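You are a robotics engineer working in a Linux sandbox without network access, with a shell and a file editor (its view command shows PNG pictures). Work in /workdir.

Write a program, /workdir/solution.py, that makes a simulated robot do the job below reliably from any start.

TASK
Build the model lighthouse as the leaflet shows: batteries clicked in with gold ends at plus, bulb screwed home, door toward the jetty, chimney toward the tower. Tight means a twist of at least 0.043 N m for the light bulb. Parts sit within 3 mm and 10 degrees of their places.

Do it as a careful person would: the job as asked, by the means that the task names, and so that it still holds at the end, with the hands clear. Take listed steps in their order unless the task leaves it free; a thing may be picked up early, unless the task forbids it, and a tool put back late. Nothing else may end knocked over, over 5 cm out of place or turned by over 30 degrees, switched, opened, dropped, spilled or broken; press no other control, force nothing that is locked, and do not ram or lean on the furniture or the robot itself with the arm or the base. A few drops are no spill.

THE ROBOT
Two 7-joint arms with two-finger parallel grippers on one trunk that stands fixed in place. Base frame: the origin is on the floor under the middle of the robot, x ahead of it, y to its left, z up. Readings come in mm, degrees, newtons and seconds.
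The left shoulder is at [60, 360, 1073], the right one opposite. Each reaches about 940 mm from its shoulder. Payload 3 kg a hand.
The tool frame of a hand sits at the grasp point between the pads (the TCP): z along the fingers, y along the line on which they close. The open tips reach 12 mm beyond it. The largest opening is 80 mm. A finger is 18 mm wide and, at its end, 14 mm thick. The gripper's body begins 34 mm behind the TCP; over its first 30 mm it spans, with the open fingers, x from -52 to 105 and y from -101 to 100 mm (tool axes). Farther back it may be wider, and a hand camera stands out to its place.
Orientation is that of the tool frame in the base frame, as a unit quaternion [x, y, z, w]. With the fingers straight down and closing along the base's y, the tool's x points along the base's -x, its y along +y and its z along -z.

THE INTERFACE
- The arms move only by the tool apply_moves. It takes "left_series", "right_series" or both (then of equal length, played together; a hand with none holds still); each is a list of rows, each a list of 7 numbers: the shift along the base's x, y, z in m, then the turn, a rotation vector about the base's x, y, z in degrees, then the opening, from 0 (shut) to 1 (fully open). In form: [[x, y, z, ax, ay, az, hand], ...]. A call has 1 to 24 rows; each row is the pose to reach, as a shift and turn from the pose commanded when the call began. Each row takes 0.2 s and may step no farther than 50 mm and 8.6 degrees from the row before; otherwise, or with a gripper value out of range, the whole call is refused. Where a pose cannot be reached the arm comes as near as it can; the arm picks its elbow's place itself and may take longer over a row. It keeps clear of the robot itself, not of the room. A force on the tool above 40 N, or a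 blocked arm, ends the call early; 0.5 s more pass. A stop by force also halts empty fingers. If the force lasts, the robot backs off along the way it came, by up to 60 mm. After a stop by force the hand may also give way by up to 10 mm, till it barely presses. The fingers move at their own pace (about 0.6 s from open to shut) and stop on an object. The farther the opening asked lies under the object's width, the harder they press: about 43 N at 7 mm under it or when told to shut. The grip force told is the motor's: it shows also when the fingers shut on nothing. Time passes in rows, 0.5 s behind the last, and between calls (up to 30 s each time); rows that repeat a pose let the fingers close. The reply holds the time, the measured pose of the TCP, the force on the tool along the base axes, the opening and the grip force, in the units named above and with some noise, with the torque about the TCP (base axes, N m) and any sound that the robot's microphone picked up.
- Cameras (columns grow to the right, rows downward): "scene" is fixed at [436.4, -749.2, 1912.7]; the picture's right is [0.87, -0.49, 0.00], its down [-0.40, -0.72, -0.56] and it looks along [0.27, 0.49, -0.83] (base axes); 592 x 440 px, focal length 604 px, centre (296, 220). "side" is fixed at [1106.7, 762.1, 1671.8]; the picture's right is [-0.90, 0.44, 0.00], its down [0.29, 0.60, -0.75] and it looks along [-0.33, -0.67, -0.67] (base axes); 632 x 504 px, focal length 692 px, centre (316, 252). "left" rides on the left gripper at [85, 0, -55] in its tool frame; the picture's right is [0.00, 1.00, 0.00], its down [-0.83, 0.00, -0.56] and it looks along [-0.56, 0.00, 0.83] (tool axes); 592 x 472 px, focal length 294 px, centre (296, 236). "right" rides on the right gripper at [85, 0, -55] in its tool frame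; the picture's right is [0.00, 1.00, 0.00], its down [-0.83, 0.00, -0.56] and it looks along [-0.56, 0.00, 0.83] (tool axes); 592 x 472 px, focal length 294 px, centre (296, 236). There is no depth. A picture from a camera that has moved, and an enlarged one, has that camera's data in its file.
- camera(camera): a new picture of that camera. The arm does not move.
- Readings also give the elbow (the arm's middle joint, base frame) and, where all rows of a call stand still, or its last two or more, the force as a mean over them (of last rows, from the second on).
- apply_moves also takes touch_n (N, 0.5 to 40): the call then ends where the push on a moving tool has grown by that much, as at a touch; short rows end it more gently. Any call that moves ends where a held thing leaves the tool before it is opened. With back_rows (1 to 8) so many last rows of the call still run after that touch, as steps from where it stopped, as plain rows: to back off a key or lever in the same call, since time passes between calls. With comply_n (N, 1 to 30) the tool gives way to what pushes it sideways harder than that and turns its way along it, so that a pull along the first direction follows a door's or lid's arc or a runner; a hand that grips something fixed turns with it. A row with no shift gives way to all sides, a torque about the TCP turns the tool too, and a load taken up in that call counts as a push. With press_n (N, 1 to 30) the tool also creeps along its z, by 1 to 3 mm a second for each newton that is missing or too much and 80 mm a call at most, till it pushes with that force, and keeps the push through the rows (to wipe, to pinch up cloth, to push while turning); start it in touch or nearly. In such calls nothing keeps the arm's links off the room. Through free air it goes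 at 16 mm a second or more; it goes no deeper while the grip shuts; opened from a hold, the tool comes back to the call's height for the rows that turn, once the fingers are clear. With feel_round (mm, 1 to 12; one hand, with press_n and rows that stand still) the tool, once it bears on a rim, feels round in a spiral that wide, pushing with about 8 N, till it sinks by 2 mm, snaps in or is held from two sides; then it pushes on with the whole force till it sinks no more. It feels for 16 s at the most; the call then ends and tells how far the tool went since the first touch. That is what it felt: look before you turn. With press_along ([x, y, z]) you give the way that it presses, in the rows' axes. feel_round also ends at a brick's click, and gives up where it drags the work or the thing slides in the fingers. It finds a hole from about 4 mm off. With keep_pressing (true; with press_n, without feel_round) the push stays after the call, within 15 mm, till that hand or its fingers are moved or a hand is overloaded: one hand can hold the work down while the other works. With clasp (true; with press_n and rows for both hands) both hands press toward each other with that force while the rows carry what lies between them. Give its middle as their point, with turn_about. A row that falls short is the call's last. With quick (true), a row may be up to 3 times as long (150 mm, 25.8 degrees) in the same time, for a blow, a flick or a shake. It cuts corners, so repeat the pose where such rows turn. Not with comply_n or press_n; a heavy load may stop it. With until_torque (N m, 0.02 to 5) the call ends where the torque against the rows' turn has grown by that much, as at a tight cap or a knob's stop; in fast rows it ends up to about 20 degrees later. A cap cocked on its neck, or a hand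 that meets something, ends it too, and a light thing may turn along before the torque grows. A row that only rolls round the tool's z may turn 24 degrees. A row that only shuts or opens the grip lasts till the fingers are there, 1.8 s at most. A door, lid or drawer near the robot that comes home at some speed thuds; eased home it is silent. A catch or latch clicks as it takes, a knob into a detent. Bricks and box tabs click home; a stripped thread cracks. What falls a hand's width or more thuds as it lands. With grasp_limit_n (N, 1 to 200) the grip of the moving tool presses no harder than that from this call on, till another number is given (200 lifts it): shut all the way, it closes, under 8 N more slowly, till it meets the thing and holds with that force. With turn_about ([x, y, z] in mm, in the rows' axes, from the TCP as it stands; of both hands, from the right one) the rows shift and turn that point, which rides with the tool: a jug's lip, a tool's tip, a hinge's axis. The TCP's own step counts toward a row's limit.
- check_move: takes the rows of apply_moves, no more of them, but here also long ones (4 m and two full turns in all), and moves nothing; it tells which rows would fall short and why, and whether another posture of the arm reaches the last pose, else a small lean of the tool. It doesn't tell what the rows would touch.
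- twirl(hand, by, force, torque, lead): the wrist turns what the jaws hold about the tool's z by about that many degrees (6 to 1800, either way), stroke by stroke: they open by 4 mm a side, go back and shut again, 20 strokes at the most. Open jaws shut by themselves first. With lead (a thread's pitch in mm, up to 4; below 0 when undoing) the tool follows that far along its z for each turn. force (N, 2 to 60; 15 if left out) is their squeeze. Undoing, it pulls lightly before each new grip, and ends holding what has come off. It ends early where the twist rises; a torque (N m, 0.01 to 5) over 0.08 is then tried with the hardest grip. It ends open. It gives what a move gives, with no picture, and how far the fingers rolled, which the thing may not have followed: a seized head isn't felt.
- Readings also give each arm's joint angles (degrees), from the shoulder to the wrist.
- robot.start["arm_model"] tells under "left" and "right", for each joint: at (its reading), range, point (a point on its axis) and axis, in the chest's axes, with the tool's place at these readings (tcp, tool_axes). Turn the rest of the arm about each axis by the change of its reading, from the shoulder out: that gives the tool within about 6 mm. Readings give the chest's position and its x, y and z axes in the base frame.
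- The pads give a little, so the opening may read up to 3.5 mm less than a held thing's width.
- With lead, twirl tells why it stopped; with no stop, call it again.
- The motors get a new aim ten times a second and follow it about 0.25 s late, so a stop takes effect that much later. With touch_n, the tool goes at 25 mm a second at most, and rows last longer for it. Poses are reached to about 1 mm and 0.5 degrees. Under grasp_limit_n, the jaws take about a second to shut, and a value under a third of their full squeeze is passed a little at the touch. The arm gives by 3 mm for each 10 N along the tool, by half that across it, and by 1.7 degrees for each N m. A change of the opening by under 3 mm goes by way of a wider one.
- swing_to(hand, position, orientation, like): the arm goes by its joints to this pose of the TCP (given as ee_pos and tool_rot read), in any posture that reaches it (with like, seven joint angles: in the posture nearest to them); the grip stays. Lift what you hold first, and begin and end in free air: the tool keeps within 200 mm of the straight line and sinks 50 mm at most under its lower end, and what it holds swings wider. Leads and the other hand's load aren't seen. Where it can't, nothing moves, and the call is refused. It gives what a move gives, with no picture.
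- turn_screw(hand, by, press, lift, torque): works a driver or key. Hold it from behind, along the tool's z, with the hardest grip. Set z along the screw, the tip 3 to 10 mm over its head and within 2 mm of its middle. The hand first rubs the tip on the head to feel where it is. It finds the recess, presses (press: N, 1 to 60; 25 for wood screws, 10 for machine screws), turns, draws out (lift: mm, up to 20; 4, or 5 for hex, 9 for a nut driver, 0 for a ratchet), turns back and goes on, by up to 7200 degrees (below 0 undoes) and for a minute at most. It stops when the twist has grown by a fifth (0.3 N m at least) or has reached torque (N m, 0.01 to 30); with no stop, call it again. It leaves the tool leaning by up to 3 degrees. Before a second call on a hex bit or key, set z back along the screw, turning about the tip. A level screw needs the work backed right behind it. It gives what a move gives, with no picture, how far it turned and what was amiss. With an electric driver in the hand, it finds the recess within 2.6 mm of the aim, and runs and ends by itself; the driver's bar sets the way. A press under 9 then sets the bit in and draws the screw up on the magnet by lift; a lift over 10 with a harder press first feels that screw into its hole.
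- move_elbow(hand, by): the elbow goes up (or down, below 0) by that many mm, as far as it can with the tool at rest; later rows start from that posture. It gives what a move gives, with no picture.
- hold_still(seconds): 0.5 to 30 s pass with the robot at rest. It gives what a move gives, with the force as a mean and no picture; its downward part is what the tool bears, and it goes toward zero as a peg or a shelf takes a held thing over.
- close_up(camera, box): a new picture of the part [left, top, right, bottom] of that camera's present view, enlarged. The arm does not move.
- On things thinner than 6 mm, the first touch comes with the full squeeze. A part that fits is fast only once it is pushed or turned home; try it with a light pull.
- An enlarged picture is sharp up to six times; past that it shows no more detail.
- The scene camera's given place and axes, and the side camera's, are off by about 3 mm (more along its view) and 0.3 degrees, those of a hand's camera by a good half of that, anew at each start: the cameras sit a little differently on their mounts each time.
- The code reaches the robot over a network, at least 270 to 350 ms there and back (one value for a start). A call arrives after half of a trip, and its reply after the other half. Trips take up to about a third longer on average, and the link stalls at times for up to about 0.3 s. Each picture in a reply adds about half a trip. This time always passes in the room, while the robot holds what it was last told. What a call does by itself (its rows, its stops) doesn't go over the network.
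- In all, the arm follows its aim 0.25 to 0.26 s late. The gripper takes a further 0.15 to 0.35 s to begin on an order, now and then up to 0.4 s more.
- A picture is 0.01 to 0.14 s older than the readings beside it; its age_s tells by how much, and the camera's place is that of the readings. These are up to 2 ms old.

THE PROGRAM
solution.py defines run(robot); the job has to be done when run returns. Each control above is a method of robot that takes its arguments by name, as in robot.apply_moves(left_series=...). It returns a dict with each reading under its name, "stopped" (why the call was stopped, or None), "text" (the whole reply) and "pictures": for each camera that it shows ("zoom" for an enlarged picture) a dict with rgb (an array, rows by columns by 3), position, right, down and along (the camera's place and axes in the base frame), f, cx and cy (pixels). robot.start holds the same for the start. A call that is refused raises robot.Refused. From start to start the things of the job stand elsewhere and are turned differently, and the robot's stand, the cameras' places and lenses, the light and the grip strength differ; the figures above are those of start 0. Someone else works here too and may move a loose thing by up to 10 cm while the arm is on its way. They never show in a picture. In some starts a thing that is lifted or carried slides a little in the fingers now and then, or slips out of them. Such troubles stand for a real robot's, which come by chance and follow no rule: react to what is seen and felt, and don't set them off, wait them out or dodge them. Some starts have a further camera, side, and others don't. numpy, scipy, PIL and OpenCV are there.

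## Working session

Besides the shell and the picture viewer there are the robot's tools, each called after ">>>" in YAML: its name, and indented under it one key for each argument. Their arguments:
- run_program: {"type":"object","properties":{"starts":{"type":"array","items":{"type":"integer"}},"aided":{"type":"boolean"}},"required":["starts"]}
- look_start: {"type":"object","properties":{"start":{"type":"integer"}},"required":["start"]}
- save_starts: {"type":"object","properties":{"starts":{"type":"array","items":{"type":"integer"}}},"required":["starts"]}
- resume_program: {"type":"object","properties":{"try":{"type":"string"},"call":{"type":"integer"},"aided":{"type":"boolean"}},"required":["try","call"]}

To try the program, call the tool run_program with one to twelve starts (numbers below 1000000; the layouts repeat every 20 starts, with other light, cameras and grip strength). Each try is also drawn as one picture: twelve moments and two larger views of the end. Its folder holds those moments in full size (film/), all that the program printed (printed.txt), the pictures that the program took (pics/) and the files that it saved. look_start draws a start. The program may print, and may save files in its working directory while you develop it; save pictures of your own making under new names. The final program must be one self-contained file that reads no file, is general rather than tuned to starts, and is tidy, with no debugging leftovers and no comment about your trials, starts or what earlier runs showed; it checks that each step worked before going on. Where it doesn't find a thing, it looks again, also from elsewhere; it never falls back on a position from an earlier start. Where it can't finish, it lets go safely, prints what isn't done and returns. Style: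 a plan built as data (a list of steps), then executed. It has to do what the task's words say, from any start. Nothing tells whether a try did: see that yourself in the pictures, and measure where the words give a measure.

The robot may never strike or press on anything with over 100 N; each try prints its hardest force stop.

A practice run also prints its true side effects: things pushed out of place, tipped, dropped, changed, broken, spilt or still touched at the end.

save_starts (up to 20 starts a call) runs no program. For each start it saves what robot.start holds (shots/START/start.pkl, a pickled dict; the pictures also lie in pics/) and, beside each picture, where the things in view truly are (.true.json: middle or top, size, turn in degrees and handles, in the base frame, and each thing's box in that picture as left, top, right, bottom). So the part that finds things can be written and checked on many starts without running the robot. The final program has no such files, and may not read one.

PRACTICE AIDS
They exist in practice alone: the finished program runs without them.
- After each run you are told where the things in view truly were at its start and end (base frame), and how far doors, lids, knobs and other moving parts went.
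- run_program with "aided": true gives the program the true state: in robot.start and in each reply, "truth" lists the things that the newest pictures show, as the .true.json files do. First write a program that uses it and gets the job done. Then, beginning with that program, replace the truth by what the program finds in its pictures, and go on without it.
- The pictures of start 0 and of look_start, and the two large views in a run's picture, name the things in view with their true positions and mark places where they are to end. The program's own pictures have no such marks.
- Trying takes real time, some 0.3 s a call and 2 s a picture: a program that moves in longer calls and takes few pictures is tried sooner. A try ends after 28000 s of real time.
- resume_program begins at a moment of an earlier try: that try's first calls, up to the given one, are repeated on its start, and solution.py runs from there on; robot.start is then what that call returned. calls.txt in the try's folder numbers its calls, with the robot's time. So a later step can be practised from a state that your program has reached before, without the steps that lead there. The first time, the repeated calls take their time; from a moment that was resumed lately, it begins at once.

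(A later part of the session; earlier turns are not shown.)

```bash
cd /workdir && wc -l src/*.py && cat build.sh && cat src/1_geometry.py src/2_kit.py
```

```text
  135 src/1_geometry.py
  184 src/2_kit.py
  214 src/3_sight.py
  160 src/4_arm.py
  204 src/5_planner.py
  416 src/6_builder.py
 1313 total
#!/bin/bash
cd /workdir; cat src/[1-9]_*.py > solution.py
for f in "$@"; do cat dev/$f.py >> solution.py; done
python3 -c "import solution" && wc -l solution.py
"""Builds the model lighthouse of the leaflet.

The parts are found in the hand cameras' pictures by fitting edge models of them. PLAN lists
the leaflet's steps; for each, a grasp is planned, the part is fetched and set in its seat,
and the result is checked. Lengths are in mm, angles in degrees, poses are 4x4 matrices.
"""
import itertools
from collections import Counter
from contextlib import suppress
from copy import copy
from dataclasses import dataclass

import cv2
import numpy as np
from numpy.linalg import inv, norm
from scipy.ndimage import maximum_filter1d
from scipy.spatial import ConvexHull, KDTree
from scipy.spatial.transform import Rotation

UP = np.array([0.0, 0.0, 1.0])


class Trouble(Exception):
    """Something did not go as meant; the message says what was seen or felt."""


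# ---------------------------------------------------------------- geometry

def frame(at=(0, 0, 0), turn=(0, 0, 0)):
    """The pose at a point, turned by a rotation vector."""
    pose = np.eye(4)
    pose[:3, :3] = Rotation.from_rotvec(turn, degrees=True).as_matrix()
    pose[:3, 3] = at
    return pose


def spin(angle):
    return frame(turn=(0, 0, angle))


def raised(pose, height):
    return frame((0, 0, height)) @ pose


def apply(pose, points):
    return np.asarray(points) @ pose[:3, :3].T + pose[:3, 3]


def turn_between(start, end):
    return Rotation.from_matrix(end[:3, :3] @ start[:3, :3].T).as_rotvec(degrees=True)


def tilt_of(pose):
    return np.degrees(np.arccos(np.clip(pose[2, 2], -1, 1)))


def heading(vector):
    return np.degrees(np.arctan2(vector[1], vector[0]))


def wrap(angle):
    return (angle + 180) % 360 - 180


def rect(length, width, z, x=0, y=0):
    corners = ((-1, -1), (1, -1), (1, 1), (-1, 1))
    return [(x + i * length / 2, y + j * width / 2, z) for i, j in corners]


def ring(diameter, z, x=0, y=0, sides=32):
    angles = np.arange(sides) * 2 * np.pi / sides
    return [(x + diameter / 2 * np.cos(a), y + diameter / 2 * np.sin(a), z) for a in angles]


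def block(length, width, bottom, top, x=0, y=0):
    return rect(length, width, bottom, x, y) + rect(length, width, top, x, y)


def lathe(*profile, x=0, y=0, sides=32):
    """A round solid through rings given as (diameter, height)."""
    return [point for diameter, z in profile for point in ring(diameter, z, x, y, sides)]


class Shape:
    """Convex solids, and outlines marked on them as (corners, normal of the face)."""

    def __init__(self, solids, marks=(), see_through=False, spacing=1.5):
        self.faces, edges = [], []
        for corners in map(np.array, solids):
            hull = ConvexHull(corners)
            if not see_through:
                self.faces.append(np.unique(hull.equations.round(5), axis=0))
            for i, (triangle, neighbours) in enumerate(zip(hull.simplices, hull.neighbors)):
                for k, j in enumerate(neighbours):
                    n, m = hull.equations[[i, j], :3]
                    if i < j and n @ m < 0.9999:
                        edges.append((*corners[np.delete(triangle, k)], n, m, n @ m < 0.68))
        for outline, normal in marks:
            path = np.array(outline + outline[:len(outline) > 2], float)
            edges += [(a, b, normal, normal, True) for a, b in zip(path, path[1:])]
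        samples = []
        for a, b, n, m, sharp in edges:
            count = max(1, round(norm(b - a) / spacing))
            samples += [np.r_[a + (b - a) * (i + 0.5) / count, (b - a) / norm(b - a), n, m, sharp]
                        for i in range(count)]
        self.samples = np.array(samples)
        points = self.samples[:, :3]
        self.cloud = points[np.unique((points / 4).round(), axis=0, return_index=True)[1]]
        self.low, self.high = points.min(0), points.max(0)
        self.middle = (self.low + self.high) / 2
        self.radius = norm(points - self.middle, axis=1).max()

    def hides(self, eye, points):
        """Which of the points lie behind or within the solids, seen from the eye."""
        hidden = np.zeros(len(points), bool)
        for faces in self.faces:
            at_point = points @ faces[:, :3].T + faces[:, 3] + 0.05
            at_eye = faces[:, :3] @ eye + faces[:, 3] + 0.05
            with np.errstate(divide="ignore", invalid="ignore"):
                crossing = at_point / (at_point - at_eye)
            enters = np.where(at_point > 0, np.where(at_eye > 0, 2, crossing), 0).max(1)
            leaves = np.where((at_eye > 0) & (at_point <= 0), crossing, 1).min(1)
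            hidden |= enters < leaves
        return hidden

    def edges(self, eye):
        """Points on the edges and silhouettes visible from the eye, and their directions."""
        rows = self.samples
        to_eye = eye - rows[:, :3]
        one, other = (to_eye * rows[:, 6:9]).sum(1) > 0, (to_eye * rows[:, 9:12]).sum(1) > 0
        rows = rows[(one != other) | (one & other & (rows[:, 12] > 0))]
        rows = rows[~self.hides(eye, rows[:, :3])]
        return rows[:, :3], rows[:, 3:6]


# ---------------------------------------------------------------- the kit

# Ranges of hue (degrees), saturation, and brightness against the picture's median.
COLOURS = {
    "red": ((-15, 12), (0.55, 1), (0.1, 9)),
    "gold": ((30, 55), (0.6, 1), (0.3, 9)),
    "wood": ((20, 55), (0.15, 0.7), (0.25, 9)),
    "green": ((110, 172), (0.3, 1), (0.05, 9)),
    "blue": ((195, 250), (0.28, 1), (0.05, 9)),
    "white": ((-15, 345), (0, 0.3), (0.55, 9)),
    "grey": ((-15, 345), (0, 0.3), (0.2, 9)),
    "black": ((-15, 345), (0, 1), (0, 0.55)),
}


@dataclass(frozen=True)
class Grip:
    """A way to hold a part, in the part's frame."""
    width: float
    low: float          # height of the fingers' lowest corner
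    across: float = 90  # direction in which the fingers close
    aside: float = 0    # shift from the part's middle in that direction
    gap: float = 16     # how much wider the fingers come down
    lean: float = 33    # how far the hand may lean
    firm: bool = True   # whether it holds the part well enough to seat it


@dataclass(frozen=True, eq=False)
class Kind:
    """A kind of part. Its frame sits in the middle of its underside."""
    name: str
    shape: Shape
    paint: list         # (colour, points on its surface)
    grips: list = ()
    symmetry: int = 0   # in how many turns about z it looks the same; 0 if it is round
    rest: float = 0     # its height over the board as it lies ready
    squeeze: float = 15
    topples: tuple = ()  # the tilts at which it lies if it has fallen over

    def attitudes(self):
        """The poses in which it can rest on a level surface, upright first."""
        turns = [frame(turn=(0, tilt, 0)) for tilt in self.topples]
        return [frame((0, 0, self.rest))] + [
            frame((-apply(turn, self.shape.middle)[0], 0, -apply(turn, self.shape.cloud)[:, 2].min()))
            @ turn for turn in turns]

    def alike(self, pose):
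        """In how many turns about the vertical it looks as in that pose; 0 for all."""
        return self.symmetry if tilt_of(pose) < 30 else 1

    def colours_from(self, eye):
        """The painted points that are in plain sight from an eye given in the part's frame."""
        eyes = eye + 0.08 * norm(eye) * np.array([(1, 0, 0), (-1, 0, 0), (0, 1, 0), (0, -1, 0)])
        for colour, points in self.paint:
            points = np.array(points, float)
            hidden = np.any([self.shape.hides(e, points + 3 * (e - points) / norm(e))
                             for e in eyes], axis=0)
            if not hidden.all():
                yield colour, points[~hidden]


def dots(diameter, z, x=0, y=0):
    return ring(diameter, z, x, y, sides=8)


def along_x(points, height):
    """Lays what was turned about z along x, with its axis at that height."""
    return [(z, x, y + height) for x, y, z in points]


def drum(name, size, colour):
    top = size - 4.8
    shape = Shape([lathe((size, 0), (top, 24))], [(ring(15.2, 24), UP)])
    paint = [(colour, dots(top - 7, 24) + dots(23, 24) + dots(size - 2.4, 12))]
    return Kind(name, shape, paint, [Grip(size - 2.5, 11)], topples=(95.7,))


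def cross(x, y, z):
    arm = [(4.5, 1.2, 0), (1.2, 1.2, 0), (1.2, 4.5, 0)]
    return [tuple(p) for k in range(4) for p in apply(frame((x, y, z), (0, 0, 90 * k)), arm)]


def wall_mark(left, right, bottom, top):
    corners = ((left, bottom), (right, bottom), (right, top), (left, top))
    return [(x, -28, z) for x, z in corners], (0, -1, 0)


POST, HOLDER, BAYS = (-52, 20), (42, 20), (8, 32)
ROCK_TOP = [(75.5, -16), (-9.5, -25.6), (-68, -19.9), (-85.5, 1.3), (-87, 33), (-68, 57),
            (16.8, 60.9), (81.4, 53.6), (85.3, 10)]

ISLAND = Kind(
    "island",
    Shape([block(183.7, 135.9, 0, 9.3),
           [(x * k, (y - 19.6) * j + 19.6, z) for x, y in ROCK_TOP
            for k, j, z in ((1, 1, 24), (1.031, 1.049, 9))],
           block(60, 45, 24, 27.3, *HOLDER),
           *([(HOLDER[0] + end * x, y, z) for y in (-2, 42)
              for x, z in ((26, 27.3), (30, 27.3), (30, 39), (28, 39))] for end in (-1, 1)),
           *(block(8, 3, 27.3, 34.3, HOLDER[0], y + side) for y in BAYS for side in (-8.8, 8.8)),
           *(lathe((5, 9), (5, 16), (2, 20), x=x, y=-49, sides=12) for x in (10, 60)),
           lathe((14, 24), (14, 151.5), (12, 154), x=POST[0], y=POST[1])],
          [(ring(10.6, 154, *POST), UP),
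           *((cross(HOLDER[0] + 18, y, 27.3), UP) for y in BAYS),
           *((rect(9, 2.4, 27.3, HOLDER[0] - 18, y), UP) for y in BAYS)]),
    [("blue", [(x, y, 9) for x in (-80, -45, -10, 35, 80) for y in (-58, -40)]),
     ("grey", rect(50, 40, 24, -30, 18) + rect(20, 60, 24, -10, 18))],
    symmetry=1)

BATTERY = Kind(
    "battery",
    Shape([along_x(lathe((13.2, -24.6), (14.2, -24), (14.2, 23.5), (13.2, 24.1)), 7.1),
           along_x(lathe((5, 22), (5, 25.2), sides=12), 7.1)],
          [(along_x(ring(14.2, 9, sides=24) * 2, 7.1)[k:k + 2],
            along_x(ring(2, 0, sides=24), 0)[k]) for k in range(24)]),
    [("blue", rect(20, 7, 13.3, -7) + rect(7, 7, 13.3, -7)), ("gold", rect(6, 6, 13.6, 16.5))],
    [Grip(14.2, 5, gap=14, lean=22)], symmetry=1, rest=0.4)

JETTY = Kind(
    "jetty",
    Shape([block(74, 24, 0, 13)]),
    [("wood", rect(55, 14, 13) + rect(18, 14, 13))],
    [Grip(74, 3, across=0), Grip(24, 3)], symmetry=2)

COTTAGE = Kind(
    "cottage",
    Shape([block(70, 4.2, 0, 32, y=-25.9), block(70, 4.2, 0, 32, y=25.9),
           block(4, 56, 0, 32, x=-33), block(4, 56, 0, 32, x=33)],
          [wall_mark(14, 26, 1, 24), wall_mark(-9, 3, 15.5, 24), wall_mark(-27, -15, 15.5, 24)]),
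    [("white", rect(66, 52, 32) + rect(22, 52, 32) + rect(66, 18, 32)),
     ("green", [(x, -28, z) for x in (18, 22) for z in (9, 12, 15)]),
     ("grey", [(x, 28, z) for x in (-18, -22) for z in (9, 12, 15)])],
    [Grip(56, 14), Grip(70, 14, across=0)], symmetry=1)

ROOF = Kind(
    "roof",
    Shape([block(76, 58, 6, 15) + rect(60, 16.5, 30),
           block(5, 5, 30, 37.5, x=-18) + rect(2, 2, 40, x=-18)]),
    [("red", rect(68, 48, 18.6) + rect(20, 48, 18.6) + rect(8, 6, 30, 18)),
     ("wood", rect(1.5, 1.5, 40, -18))],
    [Grip(58, 7.5)], symmetry=1)

CHIMNEY = Kind(
    "chimney",
    Shape([block(14, 14, 0, 20), lathe((8, 20), (7, 26), sides=20)]),
    [("black", rect(2.5, 2.5, 26) + dots(7.5, 23)),
     ("wood", rect(10.5, 10.5, 20) + ring(14, 10, sides=4))],
    [Grip(14, 9)], symmetry=4, squeeze=10, topples=(90,))

DRUMS = [drum(name, 58 - 4.8 * k, ("red", "white")[k % 2]) for k, name in enumerate(
    ("widest drum", "wide drum", "middling drum", "narrow drum", "narrowest drum"))]

GALLERY = Kind(
    "gallery",
    Shape([lathe((54, 0), (54, 15))], [(ring(44, 15), UP)]),
    [("black", dots(49, 15) + dots(36, 15))],
    [Grip(54, 3), Grip(6, 8.5, aside=23.7, gap=12, firm=False)])

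BULB = Kind(
    "bulb",
    Shape([lathe((13, 9.5), (17.8, 12), (17.9, 23.6), (14.4, 27.7), (7.5, 30.5), sides=24),
           lathe((9.4, 0), (9.4, 10), sides=16)]),
    [("white", dots(10, 29.5) + dots(17.9, 20))],
    [Grip(18, 15, lean=0)], rest=3, squeeze=10, topples=(90, 70))

LANTERN = Kind(
    "lantern",
    Shape([lathe((38, 0), (38, 34))],
          [(ring(32, 34), UP), (ring(32, 0), UP), (ring(38, 0), UP)], see_through=True),
    [], [Grip(38, 15)], squeeze=10, topples=(90,))

DOME = Kind(
    "dome",
    Shape([lathe((43.6, 7.7), (43.6, 16.4), (6.1, 30.2)),
           lathe((6.1, 30.2), (8.1, 33.2), (3.8, 37), sides=16), lathe((28, 0), (31, 7.7))]),
    [("green", dots(32, 20.7)), ("gold", rect(2, 2, 37))],
    [Grip(43.6, 6.5)])



# In the order of the search: the faint ones last, when the others' places are ruled out.
KINDS = [DOME, *DRUMS, GALLERY, ROOF, BATTERY, BULB, CHIMNEY, COTTAGE, JETTY, LANTERN]
```

```bash
cd /workdir && cat src/3_sight.py src/4_arm.py
```

```text
# ---------------------------------------------------------------- sight

FINGERTIPS_SLOPE = 0.27     # how far under a hand camera's axis the fingers come into sight


def thinned(rows, count):
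    return rows[np.linspace(0, len(rows) - 1, count).astype(int)]


class View:
    """A picture and the pose of its camera. Screens are (shape, pose) that may hide things."""

    def __init__(self, picture, pose, screens=()):
        self.pose, self.screens = pose, list(screens)
        self.f, self.centre = picture["f"], np.array([picture["cx"], picture["cy"]]) - 0.5
        self.image = cv2.GaussianBlur(picture["rgb"].astype(np.float32), (0, 0), 0.8)
        self.size = np.array(self.image.shape[1::-1])
        hue, saturation, value = cv2.split(cv2.cvtColor(self.image, cv2.COLOR_RGB2HSV))
        self.tones = (hue + 15) % 360 - 15, saturation, value / np.quantile(value, 0.6)

    def pixels(self, seen):
        """Where points given in the camera's frame appear."""
        return self.centre + self.f * seen[..., :2] / np.maximum(seen[..., 2:], 1)

    def inside(self, pixels, margin=3):
        return ((pixels > margin) & (pixels < self.size - 1 - margin)).all(-1)

    def sample(self, image, pixels):
        return cv2.remap(image, pixels.astype(np.float32), None, cv2.INTER_LINEAR)

    def index(self, pixels):
        whole = np.clip(pixels + 0.5, 0, self.size - 1).astype(int)
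        return whole[..., 1], whole[..., 0]

    def mask(self, colour):
        within = [(low <= tone) & (tone <= high)
                  for tone, (low, high) in zip(self.tones, COLOURS[colour])]
        return np.all(within, axis=0).astype(np.float32)

    def shows(self, seen):
        """Which points, given in the camera's frame, are in the picture and not screened."""
        shown = self.inside(self.pixels(seen))
        for shape, pose in self.screens:
            into = inv(pose) @ self.pose
            shown[shown] = ~shape.hides(into[:3, 3], apply(into, seen[shown]))
        return shown

    def normals(self, seen, directions):
        along = self.pixels(seen + 0.01 * directions) - self.pixels(seen)
        return along[:, ::-1] * [-1, 1] / (norm(along, axis=1, keepdims=True) + 1e-9)

    def outline(self, shape, place):
        """The visible edge points of a shape placed in the camera's frame, pixels and normals."""
        points, directions = shape.edges(inv(place)[:3, 3])
        shown = self.shows(apply(place, points))
        if shown.sum() < 12:
            raise Trouble("the thing is out of the camera's sight")
        seen, directions = apply(place, points[shown]), directions[shown] @ place[:3, :3].T
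        return points[shown], self.pixels(seen), self.normals(seen, directions)

    def likely(self, shape, place, spread, count=6):
        """Sets of numbers, about within spread of zero, with which place puts a shape on edges."""
        middle = place(0 * spread)
        points, pixels, normals = (thinned(rows, 120) for rows in self.outline(shape, middle))
        slopes = np.array([self.pixels(apply(place(0.1 * e), points)) - pixels
                           for e in np.eye(len(spread))]) / 0.1
        tries = 0.8 * spread * np.random.default_rng(0).normal(size=(5000, len(spread)))
        moved = (pixels + np.tensordot(tries, slopes, 1)).astype(np.float32)
        slack = 1.2 * self.f / apply(middle, shape.middle)[2]
        scores = self.support(self.edge_strength(slack), moved, normals)
        found = []
        for _ in range(count):
            top = scores.argmax()
            found.append(tries[top])
            scores[norm(moved[:, ::10] - moved[top, ::10], axis=2).max(1) < 1.5 * slack] = -1
        return found

    def match(self, shape, place, reach):
        """Pairs the edges of a shape, placed in the camera's frame, with edges in the picture.

        Gives the shape's points, the pixels found, the normals there, weights and mm per pixel.
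        """
        points, pixels, normals = self.outline(shape, place)
        scale = apply(place, points)[:, 2] / self.f
        span = int(max(3, reach / np.median(scale))) + 1
        steps = np.arange(-span, span + 1)
        across = pixels[:, None] + steps[:, None] * normals[:, None]
        sideways = 1.5 * normals[:, None, ::-1] * [1, -1]
        profile = sum(self.sample(self.image, across + k * sideways) for k in (-1, 0, 1)) / 3
        slope = norm(profile[:, 2:] - profile[:, :-2], axis=2)
        contrast = slope / (profile[:, 1:-1].mean(2) + 40)
        peaks = (slope[:, 1:-1] >= slope[:, 2:]) & (slope[:, 1:-1] > slope[:, :-2])
        merit = np.sqrt(contrast[:, 1:-1]) * peaks * np.exp(-(steps[2:-2] / span) ** 2)
        row, best = np.arange(len(points)), merit.argmax(1) + 1
        a, b, c = (slope[row, best + k] for k in (-1, 0, 1))
        offset = steps[best + 1] + np.clip((a - c) / np.minimum(a - 2 * b + c, -1e-6), -1, 1) / 2
        weights = np.clip(contrast[row, best] / 0.2, 0, 1) * (merit.max(1) > 0)
        return points, pixels + offset[:, None] * normals, normals, weights, scale

    def colouring(self, kind, pose):
        """How well the picture has the colours of a part in that pose, from 0 to 1."""
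        place, merit = inv(self.pose) @ pose, 1
        for colour, points in kind.colours_from(inv(place)[:3, 3]):
            seen = apply(place, points)
            pixels = self.pixels(seen[self.shows(seen)])
            if len(pixels):
                merit *= 0.4 + 0.6 * self.mask(colour)[self.index(pixels)].mean()
        return merit

    def spot(self, kind, attitude, taken, count, least):
        """The likeliest poses of a part, clear of those taken: the attitude, shifted and spun."""
        step, into = 2 + kind.shape.radius // 40, inv(self.pose)
        offsets = np.arange(-400, 400, step)
        grid = np.array(np.meshgrid(offsets, offsets, 0)).reshape(3, -1).T
        grid[:, :2] += self.pose[:2, 3]
        seen = apply(into, grid + apply(attitude, kind.shape.middle))
        shown = self.inside(self.pixels(seen)) & (seen[:, 1] < FINGERTIPS_SLOPE * seen[:, 2])
        grid, seen = grid[shown], seen[shown]
        for part in taken:
            grid = grid[~part.covers(grid)]
        if not len(grid):
            return []
        origins = apply(into, grid).astype(np.float32)
        typical = np.median(origins, axis=0)
        strength = self.edge_strength(step * self.f / np.median(seen[:, 2]))
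        above = apply(inv(attitude), 1e4 * UP)
        masks = [(self.mask(colour), apply(attitude, points))
                 for colour, points in kind.colours_from(above)]
        points, directions = (thinned(rows, 70) for rows in kind.shape.edges(above))
        points, directions = apply(attitude, points), directions @ attitude[:3, :3].T
        alike = kind.alike(attitude)
        turns = int(1.3 * kind.shape.radius / alike) + 2 if alike else 1
        best, best_yaw = np.zeros(len(grid)), np.zeros(len(grid))
        for yaw in np.arange(turns) * 360 / turns / max(alike, 1):
            turn = (into @ spin(yaw))[:3, :3].T
            alive, score = np.arange(len(grid)), np.ones(len(grid))
            for mask, painted in masks:
                share = mask[self.index(self.pixels(origins[alive, None] + painted @ turn))].mean(1)
                alive, score = alive[share > 0.45], (score * np.sqrt(share))[share > 0.45]
            outlines = self.pixels(origins[alive, None] + points @ turn)
            score *= self.support(strength, outlines,
                                  self.normals(typical + points @ turn, directions @ turn))
            better = score > best[alive]
            best[alive[better]], best_yaw[alive[better]] = score[better], yaw
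        poses = []
        while len(poses) < count and best.max() > least:
            top = best.argmax()
            poses.append(frame(grid[top], (0, 0, best_yaw[top])) @ attitude)
            best[norm(grid - grid[top], axis=1) < 12] = 0
        return poses

    def edge_strength(self, slack):
        """For eight directions of its normal, how clear an edge lies within slack pixels."""
        image = np.log(cv2.GaussianBlur(self.image, (0, 0), slack / 5) + 40)
        dx, dy = (cv2.Scharr(image, -1, *order) / 16 for order in ((1, 0), (0, 1)))
        slopes = [norm(np.cos(a) * dx + np.sin(a) * dy, axis=2) for a in np.arange(8) * np.pi / 8]
        window = np.ones((2 * int(slack / 2) + 1,) * 2)
        maps = np.array([cv2.dilate(np.maximum(slopes[k] - slopes[k - 4], 0), window)
                         for k in range(8)])
        maps = maps / (maps + 0.1)
        return maps - 0.5 * maps.mean(0)

    def support(self, strength, outlines, normals):
        """How well the picture's edges bear out each of the outlines."""
        directions = (heading(normals.T) / 22.5).round().astype(int) % 8
        return strength[(directions, *self.index(outlines))].mean(1)


def fit(sights, spread, start, reaches=(2, 1.4, 1, 0.6, 0.4)):
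    """The numbers that best lay shapes on their pictures, and the share of edges that agree.

    A sight is (view, shape, place); place turns the numbers into the shape's pose in the
    camera's frame. The numbers are expected to lie within spread of zero.
    """
    numbers, prior = start, 1 / np.square(spread)
    for reach in reaches:
        matches = [(view, place, view.match(shape, place(numbers), reach))
                   for view, shape, place in sights]

        def misses(x):
            return np.concatenate([
                ((view.pixels(apply(place(x), points)) - found) * normals).sum(1) * scale
                for view, place, (points, found, normals, _, scale) in matches])

        trust = np.concatenate([match[3] for _, _, match in matches])
        miss, change = misses(numbers), 0 * numbers
        slopes = np.array([misses(numbers + 0.01 * e) - miss for e in np.eye(len(spread))]).T / 0.01
        for tolerance in (1, 0.6, 0.4, 0.3, 0.3):
            weights = trust / (1 + ((miss + slopes @ change) / (tolerance * reach)) ** 2) ** 2
            change = -np.linalg.solve(slopes.T @ (slopes * weights[:, None]) + np.diag(prior),
                                      slopes.T @ (weights * miss) + prior * numbers)
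        numbers = numbers + change
    return numbers, np.mean(np.sqrt(trust) * (abs(miss + slopes @ change) < 0.35))


def locate(view, shape, guess, spread, axes=np.eye(4)):
    """Refines a pose by shifts and turns along those axes. Gives it and the edges' agreement."""
    pivot = axes.copy()
    pivot[:3, 3] = apply(guess, shape.middle)
    before, after = inv(view.pose) @ pivot, inv(pivot) @ guess
    spread = np.maximum(spread, 1e-3)

    def place(x):
        return before @ frame(x[:3], x[3:]) @ after

    try:
        fits = [fit([(view, shape, place)], spread, start)
                for start in (0 * spread, *view.likely(shape, place, spread))]
    except Trouble:
        return guess, 0
    numbers, agreement = max(fits, key=lambda result: result[1])
    return view.pose @ place(numbers), agreement


# ---------------------------------------------------------------- the arms

FINGERS_DOWN = np.diag([-1.0, 1.0, -1.0, 1.0])
WIDEST = 80
LONGEST_STRETCH = 708

# The hand in the tool frame: a finger as (thickness, from z, to z), the rest as boxes.
FINGER = [(15, 3, 12), (17.5, -8, 3), (27, -34, -8)]
FINGER_SHAPE = Shape([block(18, thick, *span, y=thick / 2) for thick, *span in FINGER])
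HAND = [((-32, -101, -100), (32, 101, -34)), ((-52, -16, -70), (-30, 16, -34)),
        ((32, -22, -85), (110, 22, -40)), ((-60, -60, -270), (60, 60, -100))]
HAND_CORNERS = np.array([corner for box in HAND for corner in itertools.product(*zip(*box))])


def tool_pose(at, yaw, roll=0, tilt=0):
    """Fingers down, then swung toward the camera's side by tilt and turned by yaw."""
    return frame(at) @ spin(yaw) @ frame(turn=(roll, tilt, 0)) @ FINGERS_DOWN


def hand_boxes(narrowest, widest):
    """The room that the hand takes while its opening goes from one width to the other."""
    fingers = [np.sort([(-9, side * narrowest / 2, top), (9, side * (widest / 2 + thick), tip)], 0)
               for thick, top, tip in FINGER for side in (-1, 1)]
    return np.array(HAND + fingers, float)


def headroom(pose, boxes, cloud, margin):
    """How far above the pose the boxes, coming straight down, get within margin of the cloud."""
    up = np.where(abs(pose[2, :3]) < 1e-6, 1e-6, pose[2, :3])
    points = apply(inv(pose), cloud)[:, None]
    one, other = (points - boxes[:, 0] + margin) / up, (points - boxes[:, 1] - margin) / up
    enters, leaves = np.minimum(one, other).max(2), np.maximum(one, other).min(2)
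    return leaves[enters < leaves].max(initial=-np.inf)


def camera_turn(picture):
    axes = np.array([picture[axis] for axis in ("right", "down", "along")]).T
    return frame(turn=Rotation.from_matrix(axes).as_rotvec(degrees=True))


class Arm:
    """One arm with its gripper and camera."""

    def __init__(self, robot, side):
        self.robot, self.side, self.sign = robot, side, 1 if side == "left" else -1
        start, picture = robot.start, robot.start["pictures"][side]
        self.shoulder = np.add(start["chest position"], start["arm_model"][side]["point"][1])
        self.rest = tool_pose(self.shoulder + (390, 90 * self.sign, -20), -90 * self.sign)
        self.opening = WIDEST
        self.note(start)
        self.lens = inv(self.pose) @ frame(picture["position"]) @ camera_turn(picture)
        self.mounting = inv(camera_turn(picture)) @ frame(-self.pose[:3, 3]) @ self.pose
        self.whole_view = View(picture, self.pose @ self.lens)

    def note(self, reply):
        turn = Rotation.from_quat(reply[f"{self.side}_tool_rot"]).as_rotvec(degrees=True)
        self.pose = frame(reply[f"{self.side}_ee_pos"], turn)
        self.width = reply[f"{self.side}_gripper_width"]
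        self.reply = reply

    @property
    def eye(self):
        return (self.pose @ self.lens)[:3, 3]

    @property
    def resting(self):
        return norm(self.pose[:3, 3] - self.rest[:3, 3]) < 10

    def stance(self, pose):
        """A pose as x, y, z, yaw, roll and tilt; the yaw is unwound into the wrist's range."""
        axis = np.cross(-UP, pose[:3, 2])
        lean = axis / (norm(axis) + 1e-9) * np.degrees(np.arccos(np.clip(-pose[2, 2], -1, 1)))
        middle = heading(pose[:3, 3] - self.shoulder) - 45 * self.sign
        yaw = middle + wrap(heading((frame(turn=-lean) @ pose @ FINGERS_DOWN)[:, 0]) - middle)
        return np.r_[pose[:3, 3], yaw, apply(spin(-yaw), lean)[:2]]

    def strain(self, pose):
        """How awkward a pose is for the arm; infinite if it is beyond its reach."""
        along, inward = pose[:3, 2], self.shoulder - pose[:3, 3]
        wound = abs(self.stance(pose)[3] - heading(-inward) + 45 * self.sign)
        inward = inward + 207 * along
        aside = inward - (inward @ along) * along
        stretch = norm(inward - 88 * aside / norm(aside))
        if stretch > LONGEST_STRETCH or wound > 152:
            return np.inf
        return max(0, stretch - 670) / 12 + (wound / 150) ** 4

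    def line(self, start, end, stride):
        """Poses from the start (left out) to the end, at most a stride apart."""
        a, b = self.stance(start), self.stance(end)
        count = int(max(norm((b - a)[:3]) / stride, norm((b - a)[3:]) / 7.5)) + 1
        return [tool_pose(s[:3], *s[3:]) for s in np.linspace(a, b, count + 1)[1:]]

    def play(self, poses, **options):
        """Runs through the poses. Tells whether a touch ended the move."""
        start = self.pose
        for first in range(0, len(poses), 22):
            batch = poses[first:first + 22]
            rows = [[*(pose[:3, 3] - start[:3, 3]) / 1000, *turn_between(start, pose),
                     self.opening / WIDEST] for pose in batch]
            self.note(self.robot.apply_moves(**{f"{self.side}_series": rows}, **options))
            stopped, start = self.reply["stopped"], batch[-1]
            if stopped and "touch_n" in options and "changed by" in stopped:
                return True
            if stopped:
                raise Trouble(f"the {self.side} arm stopped: {stopped}")
        return False

    def go(self, *waypoints, stride=40, **options):
        """Moves along straight lines and comes to rest. Tells whether a touch ended the move."""
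        poses = [pose for start, end in zip((self.pose, *waypoints), waypoints)
                 for pose in self.line(start, end, stride)]
        return self.play(poses + 2 * poses[-1:], **options)

    def lift(self, height, stride=10):
        self.go(raised(self.pose, height), stride=stride)

    def settle(self, goal, tolerance=0.4):
        """Moves to a pose nearby and corrects what the arm misses it by."""
        for _ in range(6):
            self.go(goal, stride=15)
            miss = self.pose[:3, 3] - goal[:3, 3]
            if norm(miss[:2]) < tolerance and norm(turn_between(self.pose, goal)) < 1:
                return
        if norm(miss) > 3:
            raise Trouble(f"the {self.side} arm stays {norm(miss):.0f} mm short of its aim")

    def set_opening(self, opening, **options):
        self.opening = min(opening, WIDEST)
        self.play([self.pose] * 2, **options)

    def holds(self, width):
        """Whether the shut fingers still have a thing of that width between them."""
        self.note(self.robot.hold_still(seconds=1))
        return abs(self.width - width) < 4

    def twirl(self, **options):
        """Turns what the fingers hold. Tells whether it got tight."""
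        self.note(self.robot.twirl(hand=self.side, **options))
        self.opening = self.width
        return "torque" in (self.reply["stopped"] or "")

    def view(self, around=None, radius=0, screens=()):
        """A new picture of the hand's camera: whole, or enlarged around a point."""
        if around is None:
            picture = self.robot.camera(camera=self.side)["pictures"][self.side]
        else:
            whole, seen = self.whole_view, apply(inv(self.pose @ self.lens), around)
            half = max(whole.f * radius / max(seen[2], 1), 40) * np.array([1.25, 1])
            box = np.clip(whole.pixels(seen) + [-half, half], 0, whole.size).round().astype(int)
            if (box[1] - box[0]).min() < 40:
                raise Trouble("the place is out of the camera's sight")
            picture = self.robot.close_up(camera=self.side, box=box.ravel().tolist())
            picture = picture["pictures"]["zoom"]
        self.pose = frame(self.pose[:3, 3]) @ camera_turn(picture) @ self.mounting
        fingers = [(FINGER_SHAPE, self.pose @ spin(side) @ frame((0, self.width / 2, 0)))
                   for side in (0, 180)]
        return View(picture, self.pose @ self.lens, [*fingers, *screens])
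```

```bash
cd /workdir && cat src/5_planner.py
```

```text
# ---------------------------------------------------------------- choosing a grasp

TILTS = (0, 8, -8, 15, -15, 22, -22, 28, 33)                # of the hand against an upright part
TILTS_IF_TOPPLED = (-35, -42, -49, -56, -63, -75, -90, -105)
LETTING_GO = 7                                              # how far the fingers open to let go
FINGERTIPS = np.array(rect(18, 60, 12))


@dataclass(eq=False)
class Part:
    kind: Kind
    pose: np.ndarray
    built_in: bool = False

    @property
    def cloud(self):
        return apply(self.pose, self.kind.shape.cloud)

    @property
    def middle(self):
        return apply(self.pose, self.kind.shape.middle)

    def covers(self, points):
        """Which points lie over or under the part."""
        shape = self.kind.shape
        level = np.c_[points[:, :2], np.full(len(points), self.middle[2])]
        return (abs(apply(inv(self.pose), level) - shape.middle) < shape.high - shape.middle).all(1)


class Site:
    """What is known of the work place: the island, the parts, and the area that they lay in."""

    def __init__(self, island):
        self.island = Part(ISLAND, island, built_in=True)
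        self.parts = [self.island]
        self.area = np.full(2, -np.inf), np.full(2, np.inf)
        self.stands = np.empty((0, 3))

    @property
    def floor(self):
        return self.island.pose[2, 3]

    def cloud(self, without=None):
        return np.vstack([part.cloud for part in self.parts if part is not without])

    def loose(self, kind):
        return [part for part in self.parts if part.kind is kind and not part.built_in]

    def forget(self, part):
        self.parts = [other for other in self.parts if other is not part]

    def move_island(self, pose):
        change = pose @ inv(self.island.pose)
        for part in self.parts:
            if part.built_in:
                part.pose = change @ part.pose

    def screens(self, eye, point, radius, without=None):
        """The parts that may hide from the eye what lies within radius of the point."""
        sight = np.linspace(eye, point, 30)
        return [(part.kind.shape, part.pose) for part in self.parts if part is not without
                and norm(sight - part.middle, axis=1).min() < radius + part.kind.shape.radius]

    def mark_area(self):
        """Notes the area that the kit takes up, and where parts lie on stands."""
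        cloud = self.cloud()[:, :2]
        self.area = cloud.min(0), cloud.max(0)
        self.stands = np.vstack([self.stands, *(part.cloud for part in self.parts if part.kind.rest)])

    def sunk(self, points):
        """How deep the points dip into the clutter that may lie beside and behind the kit."""
        low, high = self.area
        outside = np.c_[points[:, :2] - high, low[1] - points[:, 1]].max(1)
        return (self.floor + 14 + np.clip(0.7 * outside, 0, 70) - points[:, 2]).max()

    def clearings(self, part, shoulders, count=6):
        """Free places for a part on the board: near it, roomy and within easy reach."""
        radius = part.kind.shape.radius
        spots = np.array(list(itertools.product(*(np.arange(low + radius, high - radius, 10)
                                                  for low, high in zip(*self.area)))))
        room = KDTree(np.r_[self.cloud(without=part), self.stands][:, :2]).query(spots)[0] - radius
        spots, room = spots[room > 16], room[room > 16]
        reach = KDTree(np.array(shoulders)[:, :2]).query(spots)[0]
        costs = (norm(spots - part.middle[:2], axis=1) + 3 * np.maximum(60 - room, 0)
                 + 2 * np.maximum(reach - 720, 0))
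        found = []
        for spot in spots[costs.argsort()]:
            if len(found) < count and all(norm(spot - other[:2]) > 45 for other in found):
                found.append(np.r_[spot, self.floor])
        return found


@dataclass(eq=False)
class Grasp:
    """How a part is taken and set down."""
    arm: Arm
    part: Part
    grip: Grip
    hold: np.ndarray    # the part's pose in the tool frame
    pick: np.ndarray    # the part's pose where it is taken, in the turn that suits the hand
    place: np.ndarray   # the same where it is set down
    rise: float         # how high over that place the hand has to let go
    cost: float

    def tool(self, pose, height=0):
        """The tool's pose with the part at that height over a pose."""
        return raised(pose @ inv(self.hold), height)


def grip_pose(grip, side, tilt):
    """The tool's pose in the frame of the part that it holds."""
    sine, cosine = np.sin(np.radians(tilt)), np.cos(np.radians(tilt))
    at = (6 * sine, 0, grip.low + 12 * cosine + 9 * abs(sine))
    return (spin(grip.across - 90) @ frame((0, grip.aside, 0)) @ spin(side)
            @ tool_pose(at, 0, tilt=tilt))


def awkwardness(site, arm, tool):
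    """The cost of a tool pose for the arm, apart from the parts around it."""
    corners = apply(tool, HAND_CORNERS)
    if corners[:, 2].min() < site.floor + 8 or abs(tool[2, 1]) > 0.3 or tool[2, 2] > -0.4:
        return np.inf
    *_, roll, tilt = arm.stance(tool)
    return (max(arm.strain(tool), arm.strain(raised(tool, 80))) + max(0, site.sunk(corners)) / 10
            + max(tilt / 24, -tilt / 14) + abs(roll) / 5)


def best_approach(site, arm, part, pose, hold, boxes, fall=0, shunned=()):
    """Of the turns in which the part can have that pose, the one that the hand comes down to best.

    Gives the cost, the turned pose, and how far above it (at most by fall) the hand must stop.
    """
    cloud = site.cloud(without=part)
    cloud = cloud[norm(cloud[:, :2] - pose[:2, 3], axis=1) < 260]
    options = []
    for angle in np.linspace(0, 360, part.kind.symmetry or 36, endpoint=False):
        turned = pose @ spin(angle)
        tool = turned @ inv(hold)
        failures = sum(who is arm and norm(turn_between(other, tool)) < 25 for who, other in shunned)
        options.append((awkwardness(site, arm, tool) + 3 * failures, turned))
    best = np.inf, None, 0
    for cost, turned in sorted(options, key=lambda option: option[0]):
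        for margin, price in ((8, 0), (4, 1), (2.5, 2), (1, 4)):
            if cost + price >= best[0]:
                break
            rise = max(0, headroom(turned @ inv(hold), boxes, cloud, margin))
            total = cost + price + 4 * rise / (fall + 1)
            if rise <= fall and total < best[0]:
                best = total, turned, rise
    return best


def grasps(site, arms, part, goal, fall=0, shunned=()):
    """The feasible ways to bring a part to a pose. Picks like those shunned cost more."""
    toppled = tilt_of(part.pose) > 45
    for arm, (rank, grip), side, tilt in itertools.product(
            arms, enumerate(part.kind.grips), (0, 180), TILTS_IF_TOPPLED if toppled else TILTS):
        if abs(tilt) > grip.lean and not toppled or side and part.kind.symmetry != 1 and not grip.aside:
            continue
        hold = inv(grip_pose(grip, side, tilt))
        boxes = hand_boxes(grip.width, min(grip.width + grip.gap, WIDEST))
        taking, pick, _ = best_approach(site, arm, part, part.pose, hold, boxes, shunned=shunned)
        if pick is None:
            continue
        if toppled:
            tool = pick @ inv(hold)
            too_low = part.cloud[:, 2].min() + 2 - apply(tool, FINGERTIPS)[:, 2].min()
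            hold = inv(raised(tool, max(0, too_low))) @ pick
        boxes = hand_boxes(grip.width, grip.width + LETTING_GO)
        leaving, place, rise = best_approach(site, arm, part, goal, hold, boxes, fall)
        if place is not None:
            yield Grasp(arm, part, grip, hold, pick, place, rise, taking + leaving + 3 * rank)


def cheapest(options):
    return min(options, key=lambda grasp: grasp.cost, default=None)


def plan_seating(site, arms, part, seat, fall, shunned=()):
    """The best way to take a part straight to its seat, or None."""
    return cheapest(grasp for grasp in grasps(site, arms, part, seat, fall, shunned) if grasp.grip.firm)


def plan_shift(site, arms, part, seat, fall, shunned):
    """The best way to lay a part elsewhere so that it can be taken to its seat, or None."""
    attitude = min(part.kind.attitudes(), key=lambda pose: abs(tilt_of(pose) - tilt_of(part.pose)))
    if tilt_of(attitude) == 0:
        attitude = np.eye(4)
    alike, options = part.kind.alike(attitude), []
    others = copy(site)
    others.forget(part)
    for spot in site.clearings(part, [arm.shoulder for arm in arms]):
        for yaw in np.arange(0, 360 / alike, 45) if alike else [0]:
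            there = Part(part.kind, frame(spot, (0, 0, yaw)) @ attitude)
            onward = plan_seating(others, arms, there, seat, fall)
            first = onward and cheapest(grasps(site, arms, part, there.pose, shunned=shunned))
            if first:
                first.cost += 2 * onward.cost
                options.append(first)
        if len(options) > 1:
            break
    return cheapest(options)
```

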